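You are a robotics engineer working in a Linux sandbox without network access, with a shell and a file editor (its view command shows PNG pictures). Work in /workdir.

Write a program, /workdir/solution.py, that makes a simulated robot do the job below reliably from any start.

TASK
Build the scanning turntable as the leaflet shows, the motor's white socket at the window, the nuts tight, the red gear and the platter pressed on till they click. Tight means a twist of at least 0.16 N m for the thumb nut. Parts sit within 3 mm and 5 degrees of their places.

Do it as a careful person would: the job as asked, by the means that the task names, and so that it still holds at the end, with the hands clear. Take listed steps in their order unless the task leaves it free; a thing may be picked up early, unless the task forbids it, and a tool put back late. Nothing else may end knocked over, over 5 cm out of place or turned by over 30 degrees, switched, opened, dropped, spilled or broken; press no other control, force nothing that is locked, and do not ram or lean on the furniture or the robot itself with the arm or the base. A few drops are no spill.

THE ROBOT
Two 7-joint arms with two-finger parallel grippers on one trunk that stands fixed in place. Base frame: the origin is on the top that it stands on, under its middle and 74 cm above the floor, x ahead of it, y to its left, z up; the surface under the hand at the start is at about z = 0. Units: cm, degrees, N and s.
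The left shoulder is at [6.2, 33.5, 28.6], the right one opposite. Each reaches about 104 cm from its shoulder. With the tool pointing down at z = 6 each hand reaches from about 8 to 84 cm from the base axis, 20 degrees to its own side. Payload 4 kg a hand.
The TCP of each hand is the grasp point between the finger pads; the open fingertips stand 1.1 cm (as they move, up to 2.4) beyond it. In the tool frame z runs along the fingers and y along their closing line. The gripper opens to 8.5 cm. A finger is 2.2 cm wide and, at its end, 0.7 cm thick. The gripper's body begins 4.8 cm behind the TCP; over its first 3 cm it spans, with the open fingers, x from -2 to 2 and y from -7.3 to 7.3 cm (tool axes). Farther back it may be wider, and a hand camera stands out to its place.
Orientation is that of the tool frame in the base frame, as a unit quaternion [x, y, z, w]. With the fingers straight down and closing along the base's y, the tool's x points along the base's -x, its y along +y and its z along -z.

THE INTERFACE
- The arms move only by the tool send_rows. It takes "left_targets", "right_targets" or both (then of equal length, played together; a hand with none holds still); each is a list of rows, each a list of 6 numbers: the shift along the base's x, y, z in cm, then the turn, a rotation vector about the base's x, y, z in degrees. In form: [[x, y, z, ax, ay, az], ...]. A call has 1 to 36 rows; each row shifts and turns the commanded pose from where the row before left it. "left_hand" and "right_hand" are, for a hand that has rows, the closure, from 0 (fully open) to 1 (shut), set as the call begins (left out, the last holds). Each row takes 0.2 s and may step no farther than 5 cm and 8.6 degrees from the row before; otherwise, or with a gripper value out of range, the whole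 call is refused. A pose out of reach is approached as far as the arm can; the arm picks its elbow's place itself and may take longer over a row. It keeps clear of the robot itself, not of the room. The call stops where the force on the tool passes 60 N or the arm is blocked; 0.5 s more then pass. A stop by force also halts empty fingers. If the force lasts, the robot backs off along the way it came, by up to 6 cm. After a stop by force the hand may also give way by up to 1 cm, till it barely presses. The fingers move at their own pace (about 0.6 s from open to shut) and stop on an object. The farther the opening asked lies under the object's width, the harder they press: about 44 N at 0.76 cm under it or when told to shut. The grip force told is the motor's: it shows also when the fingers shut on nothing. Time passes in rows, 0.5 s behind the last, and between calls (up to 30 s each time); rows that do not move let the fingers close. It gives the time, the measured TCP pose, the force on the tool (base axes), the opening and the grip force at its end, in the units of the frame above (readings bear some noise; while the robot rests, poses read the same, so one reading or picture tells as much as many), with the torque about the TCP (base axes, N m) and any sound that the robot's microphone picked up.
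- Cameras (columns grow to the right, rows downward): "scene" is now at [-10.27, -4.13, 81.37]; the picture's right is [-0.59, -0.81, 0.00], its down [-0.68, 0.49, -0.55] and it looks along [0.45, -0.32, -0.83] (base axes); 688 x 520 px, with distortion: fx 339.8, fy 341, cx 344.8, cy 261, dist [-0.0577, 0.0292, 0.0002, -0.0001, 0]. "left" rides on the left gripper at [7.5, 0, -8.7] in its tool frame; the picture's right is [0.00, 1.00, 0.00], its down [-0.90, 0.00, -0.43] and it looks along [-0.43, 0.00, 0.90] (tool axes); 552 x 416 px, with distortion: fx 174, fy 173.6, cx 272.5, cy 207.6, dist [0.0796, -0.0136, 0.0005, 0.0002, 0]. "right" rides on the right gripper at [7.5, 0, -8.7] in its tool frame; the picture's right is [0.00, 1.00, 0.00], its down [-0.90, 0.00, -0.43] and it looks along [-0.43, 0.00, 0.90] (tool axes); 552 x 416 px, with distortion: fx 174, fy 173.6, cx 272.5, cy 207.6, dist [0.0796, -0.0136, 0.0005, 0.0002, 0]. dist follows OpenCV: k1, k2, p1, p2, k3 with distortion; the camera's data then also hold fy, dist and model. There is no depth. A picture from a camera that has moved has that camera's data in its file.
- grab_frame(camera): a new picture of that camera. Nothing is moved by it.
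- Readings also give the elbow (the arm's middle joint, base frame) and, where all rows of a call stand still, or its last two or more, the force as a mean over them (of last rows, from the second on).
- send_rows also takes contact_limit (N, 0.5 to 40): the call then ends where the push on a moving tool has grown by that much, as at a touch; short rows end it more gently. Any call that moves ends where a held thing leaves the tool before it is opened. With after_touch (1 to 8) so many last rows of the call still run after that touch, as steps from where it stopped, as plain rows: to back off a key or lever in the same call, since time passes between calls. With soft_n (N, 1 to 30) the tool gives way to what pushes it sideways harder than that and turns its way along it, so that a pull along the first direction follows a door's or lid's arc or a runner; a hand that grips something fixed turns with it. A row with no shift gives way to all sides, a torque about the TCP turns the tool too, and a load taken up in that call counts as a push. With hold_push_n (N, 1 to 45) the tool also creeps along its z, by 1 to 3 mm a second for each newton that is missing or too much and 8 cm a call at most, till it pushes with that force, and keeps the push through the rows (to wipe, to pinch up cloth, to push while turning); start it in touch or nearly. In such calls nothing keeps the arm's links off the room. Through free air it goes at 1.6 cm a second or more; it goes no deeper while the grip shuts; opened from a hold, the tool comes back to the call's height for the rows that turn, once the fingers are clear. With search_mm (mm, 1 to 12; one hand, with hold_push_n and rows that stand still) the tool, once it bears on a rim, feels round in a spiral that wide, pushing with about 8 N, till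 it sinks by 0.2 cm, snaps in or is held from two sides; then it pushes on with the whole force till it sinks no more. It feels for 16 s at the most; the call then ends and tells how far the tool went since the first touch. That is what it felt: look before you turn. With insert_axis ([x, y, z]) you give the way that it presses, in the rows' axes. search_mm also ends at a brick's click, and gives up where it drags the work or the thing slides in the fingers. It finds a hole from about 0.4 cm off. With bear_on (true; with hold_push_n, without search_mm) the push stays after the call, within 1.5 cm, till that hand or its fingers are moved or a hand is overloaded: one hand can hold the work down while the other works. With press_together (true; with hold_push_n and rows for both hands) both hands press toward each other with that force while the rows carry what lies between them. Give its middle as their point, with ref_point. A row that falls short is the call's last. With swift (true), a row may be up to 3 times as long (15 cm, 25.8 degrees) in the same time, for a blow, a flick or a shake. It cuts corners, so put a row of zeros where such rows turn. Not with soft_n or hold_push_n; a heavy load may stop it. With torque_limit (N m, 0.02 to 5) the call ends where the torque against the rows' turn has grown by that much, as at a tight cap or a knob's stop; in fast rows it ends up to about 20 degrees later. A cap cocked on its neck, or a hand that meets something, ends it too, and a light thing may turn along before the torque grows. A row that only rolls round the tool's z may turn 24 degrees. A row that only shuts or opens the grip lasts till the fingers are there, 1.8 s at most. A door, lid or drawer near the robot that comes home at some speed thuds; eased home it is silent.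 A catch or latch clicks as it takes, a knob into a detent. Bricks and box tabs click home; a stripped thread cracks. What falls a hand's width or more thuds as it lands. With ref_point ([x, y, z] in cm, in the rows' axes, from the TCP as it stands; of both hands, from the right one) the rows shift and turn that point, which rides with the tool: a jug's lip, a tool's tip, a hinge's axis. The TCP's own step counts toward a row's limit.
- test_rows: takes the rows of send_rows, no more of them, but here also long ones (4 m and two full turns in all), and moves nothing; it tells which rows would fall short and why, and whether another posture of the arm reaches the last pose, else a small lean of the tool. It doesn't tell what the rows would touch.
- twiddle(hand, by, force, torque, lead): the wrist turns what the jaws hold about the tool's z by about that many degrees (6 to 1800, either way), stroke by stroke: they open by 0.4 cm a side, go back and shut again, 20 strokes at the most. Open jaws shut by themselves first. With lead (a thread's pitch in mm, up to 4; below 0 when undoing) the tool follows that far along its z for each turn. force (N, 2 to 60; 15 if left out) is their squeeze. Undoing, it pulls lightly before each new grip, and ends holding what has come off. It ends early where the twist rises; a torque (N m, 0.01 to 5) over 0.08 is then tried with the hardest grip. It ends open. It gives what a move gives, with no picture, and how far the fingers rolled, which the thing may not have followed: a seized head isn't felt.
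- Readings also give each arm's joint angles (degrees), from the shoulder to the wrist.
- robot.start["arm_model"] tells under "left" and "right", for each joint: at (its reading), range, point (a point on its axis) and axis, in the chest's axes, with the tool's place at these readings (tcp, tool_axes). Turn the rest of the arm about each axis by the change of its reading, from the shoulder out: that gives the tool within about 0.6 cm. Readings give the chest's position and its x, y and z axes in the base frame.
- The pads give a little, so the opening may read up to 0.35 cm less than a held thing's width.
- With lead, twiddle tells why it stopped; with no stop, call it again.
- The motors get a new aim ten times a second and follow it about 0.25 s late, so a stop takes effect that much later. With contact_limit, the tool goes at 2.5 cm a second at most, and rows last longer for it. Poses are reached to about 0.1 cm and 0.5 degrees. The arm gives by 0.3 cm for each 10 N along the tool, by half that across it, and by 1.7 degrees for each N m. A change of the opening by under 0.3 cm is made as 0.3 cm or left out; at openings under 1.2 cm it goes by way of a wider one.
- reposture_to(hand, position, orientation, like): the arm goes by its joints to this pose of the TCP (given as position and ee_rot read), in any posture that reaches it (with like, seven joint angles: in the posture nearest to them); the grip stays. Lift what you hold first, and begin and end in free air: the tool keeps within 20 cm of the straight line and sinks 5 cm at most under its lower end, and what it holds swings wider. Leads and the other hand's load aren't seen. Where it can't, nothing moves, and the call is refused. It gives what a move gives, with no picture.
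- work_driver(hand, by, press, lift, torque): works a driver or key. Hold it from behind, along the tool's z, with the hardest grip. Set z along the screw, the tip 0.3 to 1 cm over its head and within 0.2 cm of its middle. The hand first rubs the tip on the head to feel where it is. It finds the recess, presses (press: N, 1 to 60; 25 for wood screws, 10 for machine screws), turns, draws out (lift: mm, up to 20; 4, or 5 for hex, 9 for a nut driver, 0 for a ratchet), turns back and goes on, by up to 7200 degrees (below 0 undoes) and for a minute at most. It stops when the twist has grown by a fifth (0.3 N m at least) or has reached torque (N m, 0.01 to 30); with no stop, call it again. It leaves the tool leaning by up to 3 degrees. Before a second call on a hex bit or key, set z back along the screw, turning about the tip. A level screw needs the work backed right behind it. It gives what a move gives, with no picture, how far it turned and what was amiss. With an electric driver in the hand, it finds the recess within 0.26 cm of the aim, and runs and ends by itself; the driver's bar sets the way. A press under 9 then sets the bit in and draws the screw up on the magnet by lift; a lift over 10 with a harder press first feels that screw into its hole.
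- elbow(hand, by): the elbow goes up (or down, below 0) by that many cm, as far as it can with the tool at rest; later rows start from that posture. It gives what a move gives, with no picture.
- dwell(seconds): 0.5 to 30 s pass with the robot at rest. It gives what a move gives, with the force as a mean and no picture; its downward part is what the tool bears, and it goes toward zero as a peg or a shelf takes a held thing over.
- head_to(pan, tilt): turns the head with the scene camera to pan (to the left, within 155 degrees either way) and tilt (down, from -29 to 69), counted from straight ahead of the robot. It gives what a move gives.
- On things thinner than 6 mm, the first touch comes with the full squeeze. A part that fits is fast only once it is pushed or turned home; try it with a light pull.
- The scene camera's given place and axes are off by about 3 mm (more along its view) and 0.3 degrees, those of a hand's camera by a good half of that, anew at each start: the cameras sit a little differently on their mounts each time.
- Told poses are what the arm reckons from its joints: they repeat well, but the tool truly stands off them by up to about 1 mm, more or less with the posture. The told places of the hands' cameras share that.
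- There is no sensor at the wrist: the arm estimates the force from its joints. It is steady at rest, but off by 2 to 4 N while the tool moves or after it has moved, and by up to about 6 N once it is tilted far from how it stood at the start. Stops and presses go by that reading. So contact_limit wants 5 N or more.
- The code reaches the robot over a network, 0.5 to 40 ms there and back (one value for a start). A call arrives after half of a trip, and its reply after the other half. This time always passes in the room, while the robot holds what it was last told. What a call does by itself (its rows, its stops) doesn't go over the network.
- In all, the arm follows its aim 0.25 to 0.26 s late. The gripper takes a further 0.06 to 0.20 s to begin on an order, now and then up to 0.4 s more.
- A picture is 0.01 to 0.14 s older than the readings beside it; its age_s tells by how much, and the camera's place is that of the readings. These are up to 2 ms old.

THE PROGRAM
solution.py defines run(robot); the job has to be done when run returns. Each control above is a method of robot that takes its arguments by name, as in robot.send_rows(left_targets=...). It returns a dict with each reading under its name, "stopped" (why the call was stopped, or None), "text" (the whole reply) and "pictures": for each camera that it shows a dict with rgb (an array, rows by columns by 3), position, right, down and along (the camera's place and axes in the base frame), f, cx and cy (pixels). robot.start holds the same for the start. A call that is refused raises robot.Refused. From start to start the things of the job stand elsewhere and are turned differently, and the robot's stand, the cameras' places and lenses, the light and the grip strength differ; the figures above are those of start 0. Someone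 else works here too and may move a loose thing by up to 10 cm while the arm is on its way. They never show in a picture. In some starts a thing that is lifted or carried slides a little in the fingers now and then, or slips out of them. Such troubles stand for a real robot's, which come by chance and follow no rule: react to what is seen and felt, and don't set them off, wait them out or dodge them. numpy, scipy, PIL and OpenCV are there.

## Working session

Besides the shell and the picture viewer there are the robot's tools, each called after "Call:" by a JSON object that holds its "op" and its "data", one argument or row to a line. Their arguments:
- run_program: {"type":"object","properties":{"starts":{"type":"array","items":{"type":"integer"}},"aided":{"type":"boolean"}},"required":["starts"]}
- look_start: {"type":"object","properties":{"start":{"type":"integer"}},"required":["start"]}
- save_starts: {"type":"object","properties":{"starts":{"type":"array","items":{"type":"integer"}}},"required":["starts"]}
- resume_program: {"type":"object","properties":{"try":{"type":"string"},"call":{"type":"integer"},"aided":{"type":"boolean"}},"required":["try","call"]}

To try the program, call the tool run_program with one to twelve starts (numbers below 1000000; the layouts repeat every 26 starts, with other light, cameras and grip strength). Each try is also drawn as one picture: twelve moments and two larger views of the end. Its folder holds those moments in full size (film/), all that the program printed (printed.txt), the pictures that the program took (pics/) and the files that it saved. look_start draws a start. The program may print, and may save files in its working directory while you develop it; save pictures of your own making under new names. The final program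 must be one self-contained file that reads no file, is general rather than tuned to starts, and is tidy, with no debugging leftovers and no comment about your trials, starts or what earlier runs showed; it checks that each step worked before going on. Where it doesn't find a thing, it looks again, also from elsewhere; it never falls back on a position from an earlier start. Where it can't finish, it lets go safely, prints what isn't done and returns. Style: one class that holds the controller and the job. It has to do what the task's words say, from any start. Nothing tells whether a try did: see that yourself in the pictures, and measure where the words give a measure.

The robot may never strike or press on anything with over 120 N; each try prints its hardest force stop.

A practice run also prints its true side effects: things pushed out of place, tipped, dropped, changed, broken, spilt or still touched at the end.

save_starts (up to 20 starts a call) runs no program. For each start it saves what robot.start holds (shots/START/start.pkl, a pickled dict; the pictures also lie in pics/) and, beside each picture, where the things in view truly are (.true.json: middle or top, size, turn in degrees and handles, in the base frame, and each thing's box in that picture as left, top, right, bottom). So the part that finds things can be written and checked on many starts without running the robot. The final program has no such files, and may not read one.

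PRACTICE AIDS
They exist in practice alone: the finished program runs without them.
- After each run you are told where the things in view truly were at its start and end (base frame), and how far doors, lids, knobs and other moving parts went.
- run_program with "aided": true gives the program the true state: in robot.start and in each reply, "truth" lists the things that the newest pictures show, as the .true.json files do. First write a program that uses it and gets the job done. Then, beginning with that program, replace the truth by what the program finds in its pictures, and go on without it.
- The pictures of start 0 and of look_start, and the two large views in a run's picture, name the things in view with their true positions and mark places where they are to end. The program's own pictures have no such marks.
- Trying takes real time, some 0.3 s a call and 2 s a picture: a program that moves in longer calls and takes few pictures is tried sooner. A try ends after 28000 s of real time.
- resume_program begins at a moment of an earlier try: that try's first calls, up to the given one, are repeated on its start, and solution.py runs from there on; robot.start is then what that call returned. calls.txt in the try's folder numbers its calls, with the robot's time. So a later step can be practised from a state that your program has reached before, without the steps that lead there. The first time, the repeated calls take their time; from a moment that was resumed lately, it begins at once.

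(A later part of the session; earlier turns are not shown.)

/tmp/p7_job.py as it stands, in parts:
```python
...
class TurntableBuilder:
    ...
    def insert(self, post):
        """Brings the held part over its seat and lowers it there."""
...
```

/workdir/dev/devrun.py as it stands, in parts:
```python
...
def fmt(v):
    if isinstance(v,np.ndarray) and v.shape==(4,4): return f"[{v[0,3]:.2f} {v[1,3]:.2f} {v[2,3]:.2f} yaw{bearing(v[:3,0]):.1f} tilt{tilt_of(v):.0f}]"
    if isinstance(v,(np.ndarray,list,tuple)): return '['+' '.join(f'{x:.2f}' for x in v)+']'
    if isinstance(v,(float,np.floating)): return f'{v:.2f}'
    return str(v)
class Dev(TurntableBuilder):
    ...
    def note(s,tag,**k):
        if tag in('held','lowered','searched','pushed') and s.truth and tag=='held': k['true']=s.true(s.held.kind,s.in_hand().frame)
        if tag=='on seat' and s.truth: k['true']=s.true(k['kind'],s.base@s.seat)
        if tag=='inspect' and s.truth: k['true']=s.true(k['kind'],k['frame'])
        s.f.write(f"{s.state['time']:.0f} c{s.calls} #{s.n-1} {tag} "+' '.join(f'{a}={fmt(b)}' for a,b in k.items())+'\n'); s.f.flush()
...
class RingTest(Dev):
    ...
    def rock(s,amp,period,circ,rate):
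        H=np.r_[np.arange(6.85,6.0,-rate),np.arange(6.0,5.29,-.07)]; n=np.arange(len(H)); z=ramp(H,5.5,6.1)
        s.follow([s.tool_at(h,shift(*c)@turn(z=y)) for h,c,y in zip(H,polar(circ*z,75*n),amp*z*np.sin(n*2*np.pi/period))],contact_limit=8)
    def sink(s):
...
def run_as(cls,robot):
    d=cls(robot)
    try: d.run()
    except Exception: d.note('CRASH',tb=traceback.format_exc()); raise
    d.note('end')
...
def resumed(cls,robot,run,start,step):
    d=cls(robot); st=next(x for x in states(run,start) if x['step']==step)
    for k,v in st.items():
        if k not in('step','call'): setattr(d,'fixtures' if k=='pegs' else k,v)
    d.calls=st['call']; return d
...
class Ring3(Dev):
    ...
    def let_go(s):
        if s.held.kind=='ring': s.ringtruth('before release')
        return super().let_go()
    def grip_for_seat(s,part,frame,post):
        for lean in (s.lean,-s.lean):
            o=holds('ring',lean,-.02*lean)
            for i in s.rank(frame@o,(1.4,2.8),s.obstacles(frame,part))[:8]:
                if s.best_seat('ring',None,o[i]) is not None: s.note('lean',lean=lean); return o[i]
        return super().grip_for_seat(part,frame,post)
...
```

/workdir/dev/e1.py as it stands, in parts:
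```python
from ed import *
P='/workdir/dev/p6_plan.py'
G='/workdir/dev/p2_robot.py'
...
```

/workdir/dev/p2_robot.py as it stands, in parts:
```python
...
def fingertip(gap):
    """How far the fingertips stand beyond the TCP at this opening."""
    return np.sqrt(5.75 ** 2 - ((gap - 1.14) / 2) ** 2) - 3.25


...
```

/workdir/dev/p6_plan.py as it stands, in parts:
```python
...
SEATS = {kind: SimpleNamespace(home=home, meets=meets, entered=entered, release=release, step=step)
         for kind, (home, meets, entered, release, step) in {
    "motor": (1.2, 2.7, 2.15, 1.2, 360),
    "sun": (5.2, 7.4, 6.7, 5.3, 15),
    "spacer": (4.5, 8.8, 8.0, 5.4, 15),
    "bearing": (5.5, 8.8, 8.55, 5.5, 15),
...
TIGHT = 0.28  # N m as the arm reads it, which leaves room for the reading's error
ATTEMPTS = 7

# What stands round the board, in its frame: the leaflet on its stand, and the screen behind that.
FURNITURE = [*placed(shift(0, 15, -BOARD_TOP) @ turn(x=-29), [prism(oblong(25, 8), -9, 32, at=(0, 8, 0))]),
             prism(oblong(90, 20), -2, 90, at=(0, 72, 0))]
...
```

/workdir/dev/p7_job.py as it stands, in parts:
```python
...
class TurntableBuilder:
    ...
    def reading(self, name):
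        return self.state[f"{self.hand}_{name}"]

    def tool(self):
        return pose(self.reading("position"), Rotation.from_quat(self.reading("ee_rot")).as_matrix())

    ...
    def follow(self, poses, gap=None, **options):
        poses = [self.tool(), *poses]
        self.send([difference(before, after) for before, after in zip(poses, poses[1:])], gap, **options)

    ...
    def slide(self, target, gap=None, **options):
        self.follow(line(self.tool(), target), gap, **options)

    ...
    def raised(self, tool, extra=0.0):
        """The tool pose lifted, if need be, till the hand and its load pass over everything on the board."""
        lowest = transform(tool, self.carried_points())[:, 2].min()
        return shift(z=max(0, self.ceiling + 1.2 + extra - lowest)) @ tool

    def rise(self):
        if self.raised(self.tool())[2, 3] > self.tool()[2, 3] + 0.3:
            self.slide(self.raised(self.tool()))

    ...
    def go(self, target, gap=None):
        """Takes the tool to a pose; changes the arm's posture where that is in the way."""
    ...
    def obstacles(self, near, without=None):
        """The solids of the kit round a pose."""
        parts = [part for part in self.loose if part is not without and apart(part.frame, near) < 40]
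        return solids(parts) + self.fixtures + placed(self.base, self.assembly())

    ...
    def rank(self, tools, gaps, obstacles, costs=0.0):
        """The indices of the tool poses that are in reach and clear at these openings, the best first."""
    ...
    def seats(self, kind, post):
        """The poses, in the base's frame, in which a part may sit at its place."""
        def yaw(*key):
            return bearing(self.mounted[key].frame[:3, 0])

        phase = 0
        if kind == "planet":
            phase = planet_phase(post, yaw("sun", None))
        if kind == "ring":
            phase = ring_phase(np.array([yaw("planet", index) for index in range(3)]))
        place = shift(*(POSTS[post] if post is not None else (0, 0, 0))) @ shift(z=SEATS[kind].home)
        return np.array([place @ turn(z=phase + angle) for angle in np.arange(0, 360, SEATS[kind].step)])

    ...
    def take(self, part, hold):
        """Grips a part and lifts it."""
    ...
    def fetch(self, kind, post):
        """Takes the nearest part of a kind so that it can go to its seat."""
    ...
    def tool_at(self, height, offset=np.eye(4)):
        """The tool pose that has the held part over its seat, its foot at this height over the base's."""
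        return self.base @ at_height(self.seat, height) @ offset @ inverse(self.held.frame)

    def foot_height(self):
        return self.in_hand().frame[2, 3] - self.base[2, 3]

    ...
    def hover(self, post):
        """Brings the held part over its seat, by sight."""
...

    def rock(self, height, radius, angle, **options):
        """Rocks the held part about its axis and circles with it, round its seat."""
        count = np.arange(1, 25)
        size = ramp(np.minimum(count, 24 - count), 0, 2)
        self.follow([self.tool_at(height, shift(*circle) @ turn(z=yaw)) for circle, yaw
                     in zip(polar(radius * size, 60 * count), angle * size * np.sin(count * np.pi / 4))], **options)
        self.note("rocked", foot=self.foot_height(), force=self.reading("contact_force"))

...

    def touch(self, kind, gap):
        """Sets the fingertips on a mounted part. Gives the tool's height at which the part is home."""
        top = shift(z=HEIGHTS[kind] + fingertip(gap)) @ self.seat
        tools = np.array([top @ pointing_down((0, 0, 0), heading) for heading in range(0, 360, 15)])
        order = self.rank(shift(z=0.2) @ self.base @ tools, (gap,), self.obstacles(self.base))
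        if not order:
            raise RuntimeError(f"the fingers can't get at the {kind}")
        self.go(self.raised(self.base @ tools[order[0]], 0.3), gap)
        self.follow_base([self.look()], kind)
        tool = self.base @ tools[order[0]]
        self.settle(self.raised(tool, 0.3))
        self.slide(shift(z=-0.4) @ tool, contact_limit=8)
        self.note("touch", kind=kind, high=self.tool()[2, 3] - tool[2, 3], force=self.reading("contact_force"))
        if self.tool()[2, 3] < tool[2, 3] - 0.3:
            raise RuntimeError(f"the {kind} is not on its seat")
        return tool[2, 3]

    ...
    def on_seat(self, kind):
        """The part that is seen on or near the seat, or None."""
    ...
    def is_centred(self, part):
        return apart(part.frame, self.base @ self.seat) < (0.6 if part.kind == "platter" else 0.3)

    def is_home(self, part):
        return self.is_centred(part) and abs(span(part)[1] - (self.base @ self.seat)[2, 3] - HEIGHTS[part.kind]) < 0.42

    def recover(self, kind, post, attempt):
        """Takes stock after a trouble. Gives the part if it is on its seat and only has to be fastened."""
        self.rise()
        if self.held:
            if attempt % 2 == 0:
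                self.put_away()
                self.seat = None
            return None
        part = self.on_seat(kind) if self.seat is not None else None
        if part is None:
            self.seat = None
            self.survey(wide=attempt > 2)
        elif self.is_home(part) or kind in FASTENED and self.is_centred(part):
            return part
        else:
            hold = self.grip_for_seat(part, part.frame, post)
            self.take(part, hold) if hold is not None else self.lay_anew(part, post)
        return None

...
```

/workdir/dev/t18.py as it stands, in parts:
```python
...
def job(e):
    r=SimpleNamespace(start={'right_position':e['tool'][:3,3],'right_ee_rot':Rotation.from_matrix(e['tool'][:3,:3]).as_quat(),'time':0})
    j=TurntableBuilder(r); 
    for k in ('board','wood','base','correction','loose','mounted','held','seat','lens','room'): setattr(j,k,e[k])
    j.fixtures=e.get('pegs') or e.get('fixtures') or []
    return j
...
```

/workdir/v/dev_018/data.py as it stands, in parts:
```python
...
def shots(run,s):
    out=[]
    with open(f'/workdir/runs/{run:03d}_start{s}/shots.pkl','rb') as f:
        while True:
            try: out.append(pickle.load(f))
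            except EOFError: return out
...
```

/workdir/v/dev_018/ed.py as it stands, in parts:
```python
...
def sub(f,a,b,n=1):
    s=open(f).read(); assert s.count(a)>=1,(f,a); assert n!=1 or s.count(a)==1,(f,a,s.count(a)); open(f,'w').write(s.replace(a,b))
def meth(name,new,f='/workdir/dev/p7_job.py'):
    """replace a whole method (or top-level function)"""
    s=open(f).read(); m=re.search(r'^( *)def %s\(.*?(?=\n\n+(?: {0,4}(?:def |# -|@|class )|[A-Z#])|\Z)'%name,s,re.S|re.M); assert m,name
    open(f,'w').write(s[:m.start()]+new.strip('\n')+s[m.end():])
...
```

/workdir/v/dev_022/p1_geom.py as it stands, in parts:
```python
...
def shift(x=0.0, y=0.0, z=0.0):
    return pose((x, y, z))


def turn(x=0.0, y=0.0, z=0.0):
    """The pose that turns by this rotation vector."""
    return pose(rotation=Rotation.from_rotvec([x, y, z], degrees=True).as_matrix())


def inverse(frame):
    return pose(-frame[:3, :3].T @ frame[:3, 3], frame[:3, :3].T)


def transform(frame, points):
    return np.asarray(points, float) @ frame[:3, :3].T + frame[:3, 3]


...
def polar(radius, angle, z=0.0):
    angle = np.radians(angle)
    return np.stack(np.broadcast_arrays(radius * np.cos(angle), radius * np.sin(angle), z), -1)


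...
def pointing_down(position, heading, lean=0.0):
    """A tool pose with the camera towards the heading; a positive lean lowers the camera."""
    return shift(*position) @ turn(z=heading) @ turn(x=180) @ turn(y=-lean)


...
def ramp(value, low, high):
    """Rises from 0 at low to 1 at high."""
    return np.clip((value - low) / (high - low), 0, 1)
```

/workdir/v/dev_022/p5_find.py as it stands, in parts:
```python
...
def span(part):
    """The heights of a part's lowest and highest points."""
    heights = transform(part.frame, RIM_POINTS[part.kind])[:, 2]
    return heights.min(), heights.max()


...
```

View /workdir/tmp.png

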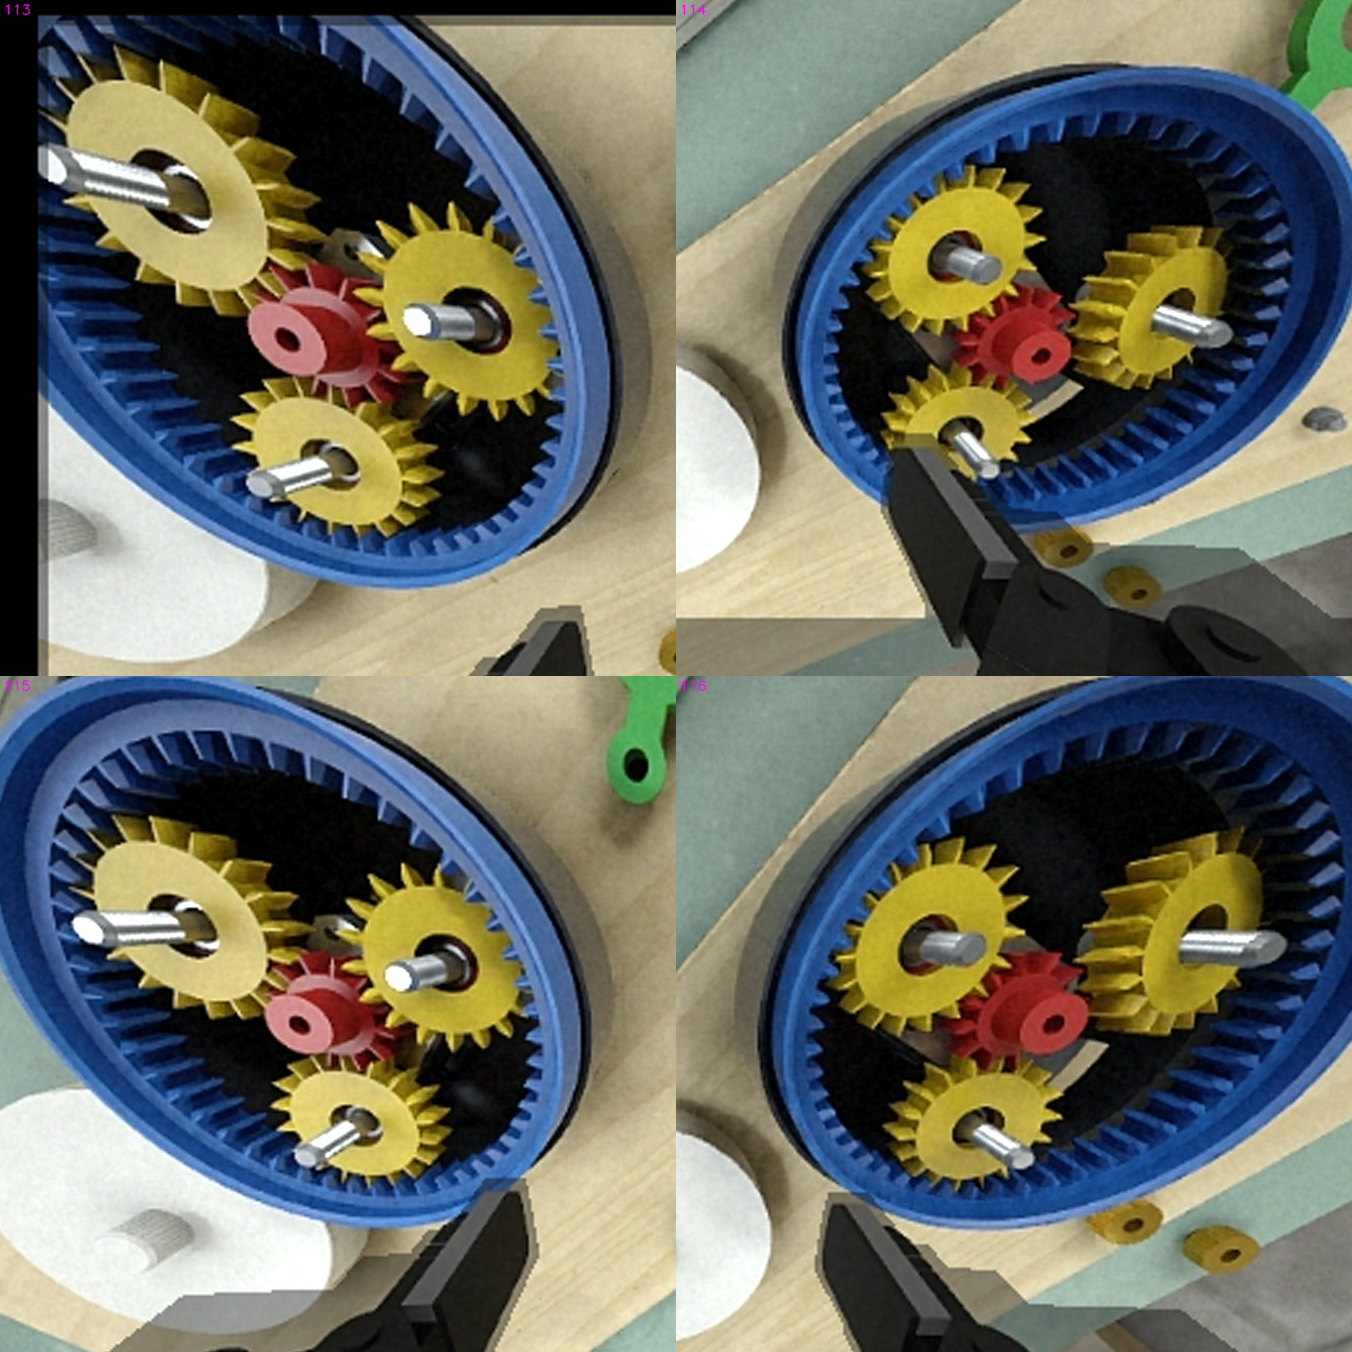

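```bash
cd /workdir/dev; cat ed.py; cat > e2.py <<'E'
from ed import *
sub(J,'''    def touch(self, kind, gap):''','''    def ease_in(self, ring):
        """Sets a fingertip on the ring's teeth where they hang on a planet's, and rubs in circles till they drop in."""
        angle = POST_ANGLES[np.argmin(POSTS @ (inverse(self.base) @ ring.frame)[:3, 2])]
        wall = self.base @ turn(z=angle) @ shift(x=7.05, z=SEATS["ring"].home + 1.2)
        tools, leans = zip(*((wall @ pointing_down((0, 0, 0), heading, lean) @ shift(z=-fingertip(1.4)), abs(lean))
                             for heading in (90, -90) for lean in (0, -12, 12)))
        for index in self.rank(shift(z=0.8) @ tools, (1.4,), self.obstacles(self.base), leans)[:1]:
            self.go(self.raised(tools[index]), 1.4)
            self.slide(tools[index], contact_limit=7)
            self.note("ease", angle=angle, high=self.tool()[2, 3] - tools[index][2, 3], force=self.reading("contact_force"))
            count = np.arange(1, 25)
            radius = 0.3 * ramp(np.minimum(count, 24 - count), 0, 2)
            self.follow([shift(*circle) @ self.tool() for circle in polar(radius, 45 * count)], hold_push_n=10)
            self.note("eased", high=self.tool()[2, 3] - tools[index][2, 3], force=self.reading("contact_force"))

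    def touch(self, kind, gap):''')
sub(J,'''                part = self.on_seat(kind)
                if part is None or not self.is_home(part):''','''                part = self.on_seat(kind)
                for _ in range(2):
                    if kind == "ring" and part and self.is_centred(part) and not self.is_home(part):
                        self.ease_in(part)
                        part = self.on_seat(kind)
                if part is None or not self.is_home(part):''')
E
python e2.py; cat >> devrun.py <<'E'
class Ring5(Dev):
    def rec(s,tag):
        r={t['name']:t for t in s.truth}['ring gear']; b={t['name']:t for t in s.truth}['turntable base']; lo,top=r['foot_top_z']
        s.line+=f" | {tag} z{lo:.1f}-{top:.1f} b{fmt(b['centre'][:2])}"; return top<8.95
    def trial(s,t):
        rng=np.random.default_rng(t+50); s.hover(None); seat=s.seat
        mag=(0,.15,.2)[t%3]; yaw=(0,2.,3.5)[t//3%3]*rng.choice([-1,1]); s.seat=seat@shift(*polar(mag,rng.uniform(0,360)))@turn(z=yaw)
        s.line=f"T{t} mag{mag} yaw{yaw}"; s.sink(); s.seat=seat; s.line+=f" f{s.foot_height():.2f}"
        if s.foot_height()>6.45: s.rock(s.foot_height(),.1,2,hold_push_n=6); s.line+=f" r{s.foot_height():.2f}"
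        s.let_go(); part=s.on_seat('ring'); ok=s.rec('rel')
        for _ in range(3):
            if not ok and part:
                s.line+=f" c{int(s.is_centred(part))}h{int(s.is_home(part))}"; s.ease_in(part); part=s.on_seat('ring'); ok=s.rec('ease')
        s.note(s.line+(' OK' if ok else ' FAIL'))
        s.take(part,s.grip_for_seat(part,part.frame,None)); s.slide(shift(z=1.8)@s.tool(),contact_limit=12)
    def go_on(s,n):
        for t in range(n):
            try:
                if not s.held: s.fetch('ring',None)
                s.trial(t)
            except RuntimeError as e:
                s.note('TROUBLE',what=str(e)); s.rise()
                if not s.held: return
E
cat > ../solution.py <<'E'
import sys; sys.path.insert(0,'/workdir/dev')
import devrun
def run(robot):
    d=devrun.resumed(devrun.Ring5,robot,22,140,('ring',None))
    d.go_on(11)
E
cat > t31.py <<'E'
from data import *
from t18 import job
S=shots(22,140); e=S[116]; j=job(e)
j.base=e['base']
for a in (0,1,2):
    ring=SimpleNamespace(kind='ring',frame=j.base@shift(z=5.8)@turn(z=POST_ANGLES[a])@turn(y=-3))
    angle = POST_ANGLES[np.argmin(POSTS @ (inverse(j.base) @ ring.frame)[:3, 2])]
    wall = j.base @ turn(z=angle) @ shift(x=7.05, z=SEATS["ring"].home + 1.2)
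    tools, leans = zip(*((wall @ pointing_down((0, 0, 0), heading, lean) @ shift(z=-fingertip(1.4)), abs(lean)) for heading in (90, -90) for lean in (0, -12, 12)))
    print(angle, transform(ring.frame,polar(6,0))[2], j.rank(shift(z=0.8) @ tools, (1.4,), j.obstacles(j.base), leans))
E
python t31.py 2>&1 | tail -5
```

```text
import re
def sub(f,a,b,n=1):
    s=open(f).read(); assert s.count(a)>=1,(f,a); assert n!=1 or s.count(a)==1,(f,a,s.count(a)); open(f,'w').write(s.replace(a,b))
def meth(name,new,f='/workdir/dev/p7_job.py'):
    """replace a whole method (or top-level function)"""
    s=open(f).read(); m=re.search(r'^( *)def %s\(.*?(?=\n\n+(?: {0,4}(?:def |# -|@|class )|[A-Z#])|\Z)'%name,s,re.S|re.M); assert m,name
    open(f,'w').write(s[:m.start()]+new.strip('\n')+s[m.end():])
J='/workdir/dev/p7_job.py'
90 7.314015737457659 [3, 5, 4, 2]
210 7.314015737457659 [0, 3, 2, 1, 5, 4]
330 7.314015737457659 [0, 3, 2, 1, 5, 4]
```

Call:
{"op": "resume_program", "data": {
  "try": "022_start140",
  "call": 477,
  "aided": true
}}

```text
start 140: the program ran to its end; ended at 1318 s after 507 calls; force stops 0; side effects: tt ring is still touched; picture: runs/024_start140/film.png
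truly, at the start (base frame, cm): turntable base middle [45.4, -13.1, 5.6], turned 9.0 degrees; turntable motor middle [34.5, -29.1, 4.3], turned -166.0 degrees; nylon spacer middle [57.5, -29.1, 2.1], turned 0.0 degrees; planet bearing middle [62.8, -29.1, 2.4], turned 0.0 degrees; planet gear middle [71.9, -31.9, 1.8], turned 88.0 degrees; nylon spacer middle [57.5, -24.3, 2.1], turned 0.0 degrees; planet bearing middle [62.8, -24.3, 2.4], turned 0.0 degrees; planet gear middle [77.6, -22.1, 1.8], turned -141.0 degrees; nylon spacer middle [57.5, -19.5, 2.1], turned 0.0 degrees; planet bearing middle [62.8, -19.5, 2.4], turned 0.0 degrees; planet gear middle [77.8, -11.7, 1.8], turned -1.0 degrees; ring gear middle [19.3, -25.9, 2.3], turned 0.0 degrees; gear bridge middle [60.0, -11.0, 1.9], turned 0.0 degrees; sun gear middle [33.2, -22.6, 2.6], turned 0.0 degrees; thumb nut middle [37.8, -35.7, 0.7], turned -131.0 degrees; thumb nut middle [45.0, -30.1, 1.9], turned 0.0 degrees
truly, at the end (base frame, cm): turntable base middle [45.3, -14.0, 5.6], turned 7.0 degrees; turntable motor middle [45.3, -14.3, 5.5], turned 7.0 degrees; nylon spacer middle [48.7, -15.4, 6.2], turned -22.0 degrees; planet bearing middle [48.7, -15.4, 7.1], turned -22.0 degrees; planet gear middle [42.3, -16.3, 7.3], turned 118.0 degrees; nylon spacer middle [42.3, -16.3, 6.2], turned 10.0 degrees; planet bearing middle [42.3, -16.3, 7.1], turned 7.0 degrees; planet gear middle [48.7, -15.4, 7.3], turned -3.0 degrees; nylon spacer middle [44.8, -10.3, 6.2], turned -99.0 degrees; planet bearing middle [44.8, -10.3, 7.1], turned -99.0 degrees; planet gear middle [44.8, -10.3, 7.3], turned 59.0 degrees; ring gear middle [45.2, -14.0, 9.4], turned 41.0 degrees; gear bridge middle [60.0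, -11.0, 1.9], turned 0.0 degrees; sun gear middle [45.3, -14.0, 7.8], turned -8.0 degrees; thumb nut middle [47.5, -37.1, 0.7], turned -127.0 degrees; thumb nut middle [45.0, -30.1, 1.9], turned 0.0 degrees
```

```bash
cd /workdir; grep -E " T[0-9]+ mag|TROUBLE|CRASH|ease" runs/024_start140/notes.txt | cut -c1-260
```

```text
632 c516 #7 T0 mag0 yaw0 f5.81 | rel z6.6-8.7 b[45.40 -13.10] OK 
673 c549 #12 ease angle=330 high=0.37 force=[-1.30 -0.10 -1.30]
678 c550 #12 eased high=0.13 force=[-3.80 -0.50 11.80]
684 c555 #14 T1 mag0.15 yaw0 f6.23 | rel z6.5-9.6 b[45.40 -13.10] c1h0 | ease z6.6-8.7 b[45.40 -13.10] OK 
722 c588 #19 ease angle=90 high=1.00 force=[-1.30 0.80 -0.30]
728 c589 #19 eased high=0.15 force=[-3.90 0.10 10.30]
740 c596 #21 ease angle=330 high=0.12 force=[-2.10 -1.10 2.40]
745 c597 #21 eased high=0.12 force=[-3.10 0.00 11.50]
750 c602 #23 T2 mag0.2 yaw0 f6.13 | rel z6.5-10.1 b[45.40 -13.10] c1h0 | ease z6.6-9.0 b[45.40 -13.10] c1h1 | ease z6.6-8.7 b[45.40 -13.10] OK 
793 c635 #28 ease angle=210 high=0.31 force=[0.40 1.30 -1.80]
798 c636 #28 eased high=0.11 force=[-1.60 -1.30 10.00]
804 c641 #30 T3 mag0 yaw2.0 f6.10 | rel z6.6-9.0 b[45.40 -13.10] c1h1 | ease z6.6-8.7 b[45.40 -13.10] OK 
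849 c674 #35 ease angle=330 high=0.87 force=[-1.80 0.10 0.30]
854 c675 #35 eased high=0.17 force=[-1.90 -1.90 10.70]
867 c682 #37 ease angle=90 high=0.30 force=[-0.90 0.90 -1.90]
872 c683 #37 eased high=0.11 force=[-1.10 -1.70 10.80]
876 c688 #39 T4 mag0.15 yaw-2.0 f6.16 | rel z6.5-10.0 b[45.30 -13.20] c1h0 | ease z6.6-9.0 b[45.30 -13.20] c1h1 | ease z6.6-8.7 b[45.30 -13.20] OK 
922 c721 #44 ease angle=210 high=0.86 force=[-1.40 0.70 -0.60]
927 c722 #44 eased high=0.13 force=[-1.10 0.80 8.60]
939 c729 #46 ease angle=90 high=0.31 force=[-2.60 0.40 -0.80]
944 c730 #46 eased high=0.12 force=[-3.50 -0.60 10.40]
950 c735 #48 T5 mag0.2 yaw2.0 f6.05 | rel z6.4-10.0 b[45.30 -13.10] c1h0 | ease z6.5-9.6 b[45.30 -13.10] c1h0 | ease z6.6-8.7 b[45.30 -13.10] OK 
993 c768 #53 ease angle=330 high=0.49 force=[-1.20 0.30 0.50]
998 c769 #53 eased high=0.45 force=[-4.90 1.90 10.80]
1010 c776 #55 ease angle=210 high=0.23 force=[-1.30 -2.20 3.20]
1016 c777 #55 eased high=0.17 force=[-1.60 1.40 9.70]
1029 c784 #57 ease angle=330 high=0.91 force=[-1.60 -0.20 -1.90]
1034 c785 #57 eased high=0.45 force=[-3.10 -0.40 11.10]
1039 c790 #59 T6 mag0 yaw-3.5 f6.13 | rel z7.6-9.8 b[45.30 -13.90] c1h0 | ease z6.7-10.3 b[45.30 -13.90] c1h0 | ease z6.6-10.0 b[45.30 -13.90] c1h0 | ease z6.7-10.2 b[45.30 -14.00] FAIL 
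1078 c822 #64 ease angle=90 high=1.02 force=[-0.90 1.40 0.10]
1083 c823 #64 eased high=0.22 force=[-3.20 -1.10 10.00]
1094 c830 #66 ease angle=330 high=1.09 force=[-2.30 0.30 0.70]
1100 c831 #66 eased high=0.40 force=[-3.10 1.30 9.80]
1112 c838 #68 ease angle=210 high=0.88 force=[0.10 0.30 0.60]
1117 c839 #68 eased high=0.67 force=[-0.70 0.70 8.80]
1122 c844 #70 T7 mag0.15 yaw-3.5 f6.27 | rel z7.2-10.0 b[45.30 -13.90] c1h0 | ease z6.4-10.3 b[45.30 -13.90] c1h0 | ease z6.6-9.6 b[45.30 -13.90] c1h0 | ease z6.7-9.4 b[45.30 -13.90] FAIL 
1161 c877 #75 ease angle=90 high=0.89 force=[1.00 -0.40 -0.20]
1166 c878 #75 eased high=0.19 force=[-3.60 -0.60 12.50]
1178 c885 #77 ease angle=330 high=0.22 force=[-0.40 0.10 1.90]
1183 c886 #77 eased high=0.22 force=[0.10 -0.80 10.90]
1194 c893 #79 ease angle=90 high=0.22 force=[-1.30 -0.50 2.90]
1199 c894 #79 eased high=0.21 force=[-3.00 0.60 10.60]
1205 c899 #81 T8 mag0.2 yaw3.5 f6.17 | rel z6.4-10.3 b[45.30 -13.90] c1h0 | ease z6.4-10.1 b[45.30 -13.90] c1h0 | ease z6.4-10.2 b[45.30 -13.90] c1h0 | ease z6.6-9.7 b[45.40 -13.90] FAIL 
1245 c932 #86 ease angle=210 high=0.71 force=[0.40 0.70 1.00]
1250 c933 #86 eased high=0.11 force=[-0.60 -1.30 11.10]
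1256 c938 #88 T9 mag0 yaw0 f5.90 | rel z6.6-9.4 b[45.40 -13.90] c1h0 | ease z6.6-8.7 b[45.40 -13.90] OK 
1294 c968 #93 ease angle=210 high=0.64 force=[-2.40 0.80 -0.20]
1300 c969 #93 eased high=0.06 force=[-1.50 0.60 9.30]
1305 c974 #95 T10 mag0.15 yaw0 f5.94 | rel z6.6-9.4 b[45.30 -13.90] c1h0 | ease z6.6-8.7 b[45.30 -14.00] OK 
```

```bash
cd /workdir; grep -E "on seat" runs/024_start140/notes.txt | sed -E 's/.*off=\[([^]]*)\].*true=d\[([^]]*)\]tilt([0-9]+).*/\1 \2 \3/' | awk '{t=sqrt($4*$4+$5*$5); printf "%.2f/%.2f ", $3+7.1*sin(t*3.14159/180), $9+7.1*sin($10*3.14159/180)} END{print ""}'; for s in 133 137 143 145 147 150 152 153 155; do grep "on seat kind=ring" runs/022_start$s/notes.txt | sed -E 's/.*off=\[([^]]*)\].*true=d\[([^]]*)\]tilt([0-9]+).*/\1 \2 \3/' | awk '{t=sqrt($4*$4+$5*$5); printf "%.2f/%.2f ", $3+7.1*sin(t*3.14159/180), $9+7.1*sin($10*3.14159/180)}'; done
```

```text
0.02/0.05 0.78/0.82 0.05/0.05 0.62/1.27 0.17/0.27 -0.01/0.05 0.21/0.27 0.03/0.05 0.66/1.27 0.25/0.27 -0.01/0.05 0.74/1.17 0.70/0.72 -0.02/0.05 1.09/1.17 1.09/1.47 0.74/1.27 1.01/1.25 1.11/1.32 1.26/1.39 0.72/0.95 0.57/0.70 1.13/1.49 0.97/1.17 0.74/1.27 0.71/0.95 0.61/0.72 0.01/0.05 0.70/0.72 0.03/0.05 
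0.02/0.05 0.03/0.05 0.08/0.05 0.59/1.27 1.23/1.27 0.01/0.05 0.05/0.05 0.02/0.05 0.08/0.05 0.10/0.05 0.03/0.05 
```

```bash
cd /workdir/dev; cat > e3.py <<'E'
from ed import *
meth('ease_in','''
    def rub(self, angle):
        """Sets a fingertip on the ring's teeth, in this direction from the base's axis, and rubs in circles."""
        wall = self.base @ turn(z=angle) @ shift(x=7.05, z=SEATS["ring"].home + 1.2)
        tools, leans = zip(*((wall @ pointing_down((0, 0, 0), heading, lean) @ shift(z=-fingertip(1.4)), abs(lean))
                             for heading in (90, -90) for lean in (0, -12, 12)))
        for index in self.rank(shift(z=0.8) @ tools, (1.4,), self.obstacles(self.base), leans)[:1]:
            self.go(self.raised(tools[index]), 1.4)
            self.slide(tools[index], contact_limit=7)
            self.note("ease", angle=angle, high=self.tool()[2, 3] - tools[index][2, 3])
            self.follow([shift(*circle) @ self.tool() for circle in polar(0.3 * SWELL, 45 * STROKES)], hold_push_n=10)
            self.note("eased", high=self.tool()[2, 3] - tools[index][2, 3])

    def ease_in(self, ring):
        """Rubs the ring down wherever it is seen to hang on a planet's teeth. Gives it as it is seen in the end."""
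        for _ in range(3):
            if ring and self.is_centred(ring) and self.excess(ring) > 0.14:
                self.rub(POST_ANGLES[np.argmin(POSTS @ (inverse(self.base) @ ring.frame)[:3, 2])])
                ring = self.on_seat("ring")
        return ring
''')
sub(J,'''                for _ in range(2):
                    if kind == "ring" and part and self.is_centred(part) and not self.is_home(part):
                        self.ease_in(part)
                        part = self.on_seat(kind)
''','''                if kind == "ring":
                    part = self.ease_in(part)
''')
meth('is_home','''
    def excess(self, part):
        """How far a part's top stands over its place."""
        return span(part)[1] - (self.base @ self.seat)[2, 3] - HEIGHTS[part.kind]

    def is_home(self, part):
        return self.is_centred(part) and abs(self.excess(part)) < 0.42
''')
meth('rock','''
    def rock(self, height, radius, angle, **options):
        """Rocks the held part about its axis and circles with it, round its seat."""
        circles, yaws = polar(radius * SWELL, 60 * STROKES), angle * SWELL * np.sin(STROKES * np.pi / 4)
        self.follow([self.tool_at(height, shift(*circle) @ turn(z=yaw)) for circle, yaw in zip(circles, yaws)], **options)
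        self.note("rocked", foot=self.foot_height(), force=self.reading("contact_force"))
''')
sub('/workdir/dev/p6_plan.py','ATTEMPTS = 7\n','''ATTEMPTS = 7
STROKES = np.arange(1, 25)  # the rows of a wiggle, and how it swells and dies down over them
SWELL = ramp(np.minimum(STROKES, 24 - STROKES), 0, 2)
''')
E
python e3.py; timeout 100 python mock.py 3 | tail -2; cat > ../solution.py <<'E'
import sys; sys.path.insert(0,'/workdir/dev')
import devrun
def run(robot):
    devrun.run_as(devrun.Dev,robot)
E
grep -h "slipped" ../runs/02[02]_start*/notes.txt | cut -c1-100; cp -r /workdir/dev /workdir/v/dev_025; du -sh /workdir/runs; df -h /workdir | tail -1
```

```text
The turntable is built.
   pl12 pl8 ri12 nu36 274s cpu8
298 c221 #56 TROUBLE what=the spacer slipped out of the fingers
789 c630 #145 TROUBLE what=the ring slipped out of the fingers
720 c588 #137 TROUBLE what=the ring slipped out of the fingers
666 c526 #124 TROUBLE what=the ring slipped out of the fingers
398 c291 #80 TROUBLE what=the bearing slipped out of the fingers
696 c588 #140 TROUBLE what=the nut slipped out of the fingers
105 c51 #18 TROUBLE what=the motor slipped out of the fingers
4.9G	/workdir/runs
/dev/vda        252G  6.4G   75G   8% /
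```

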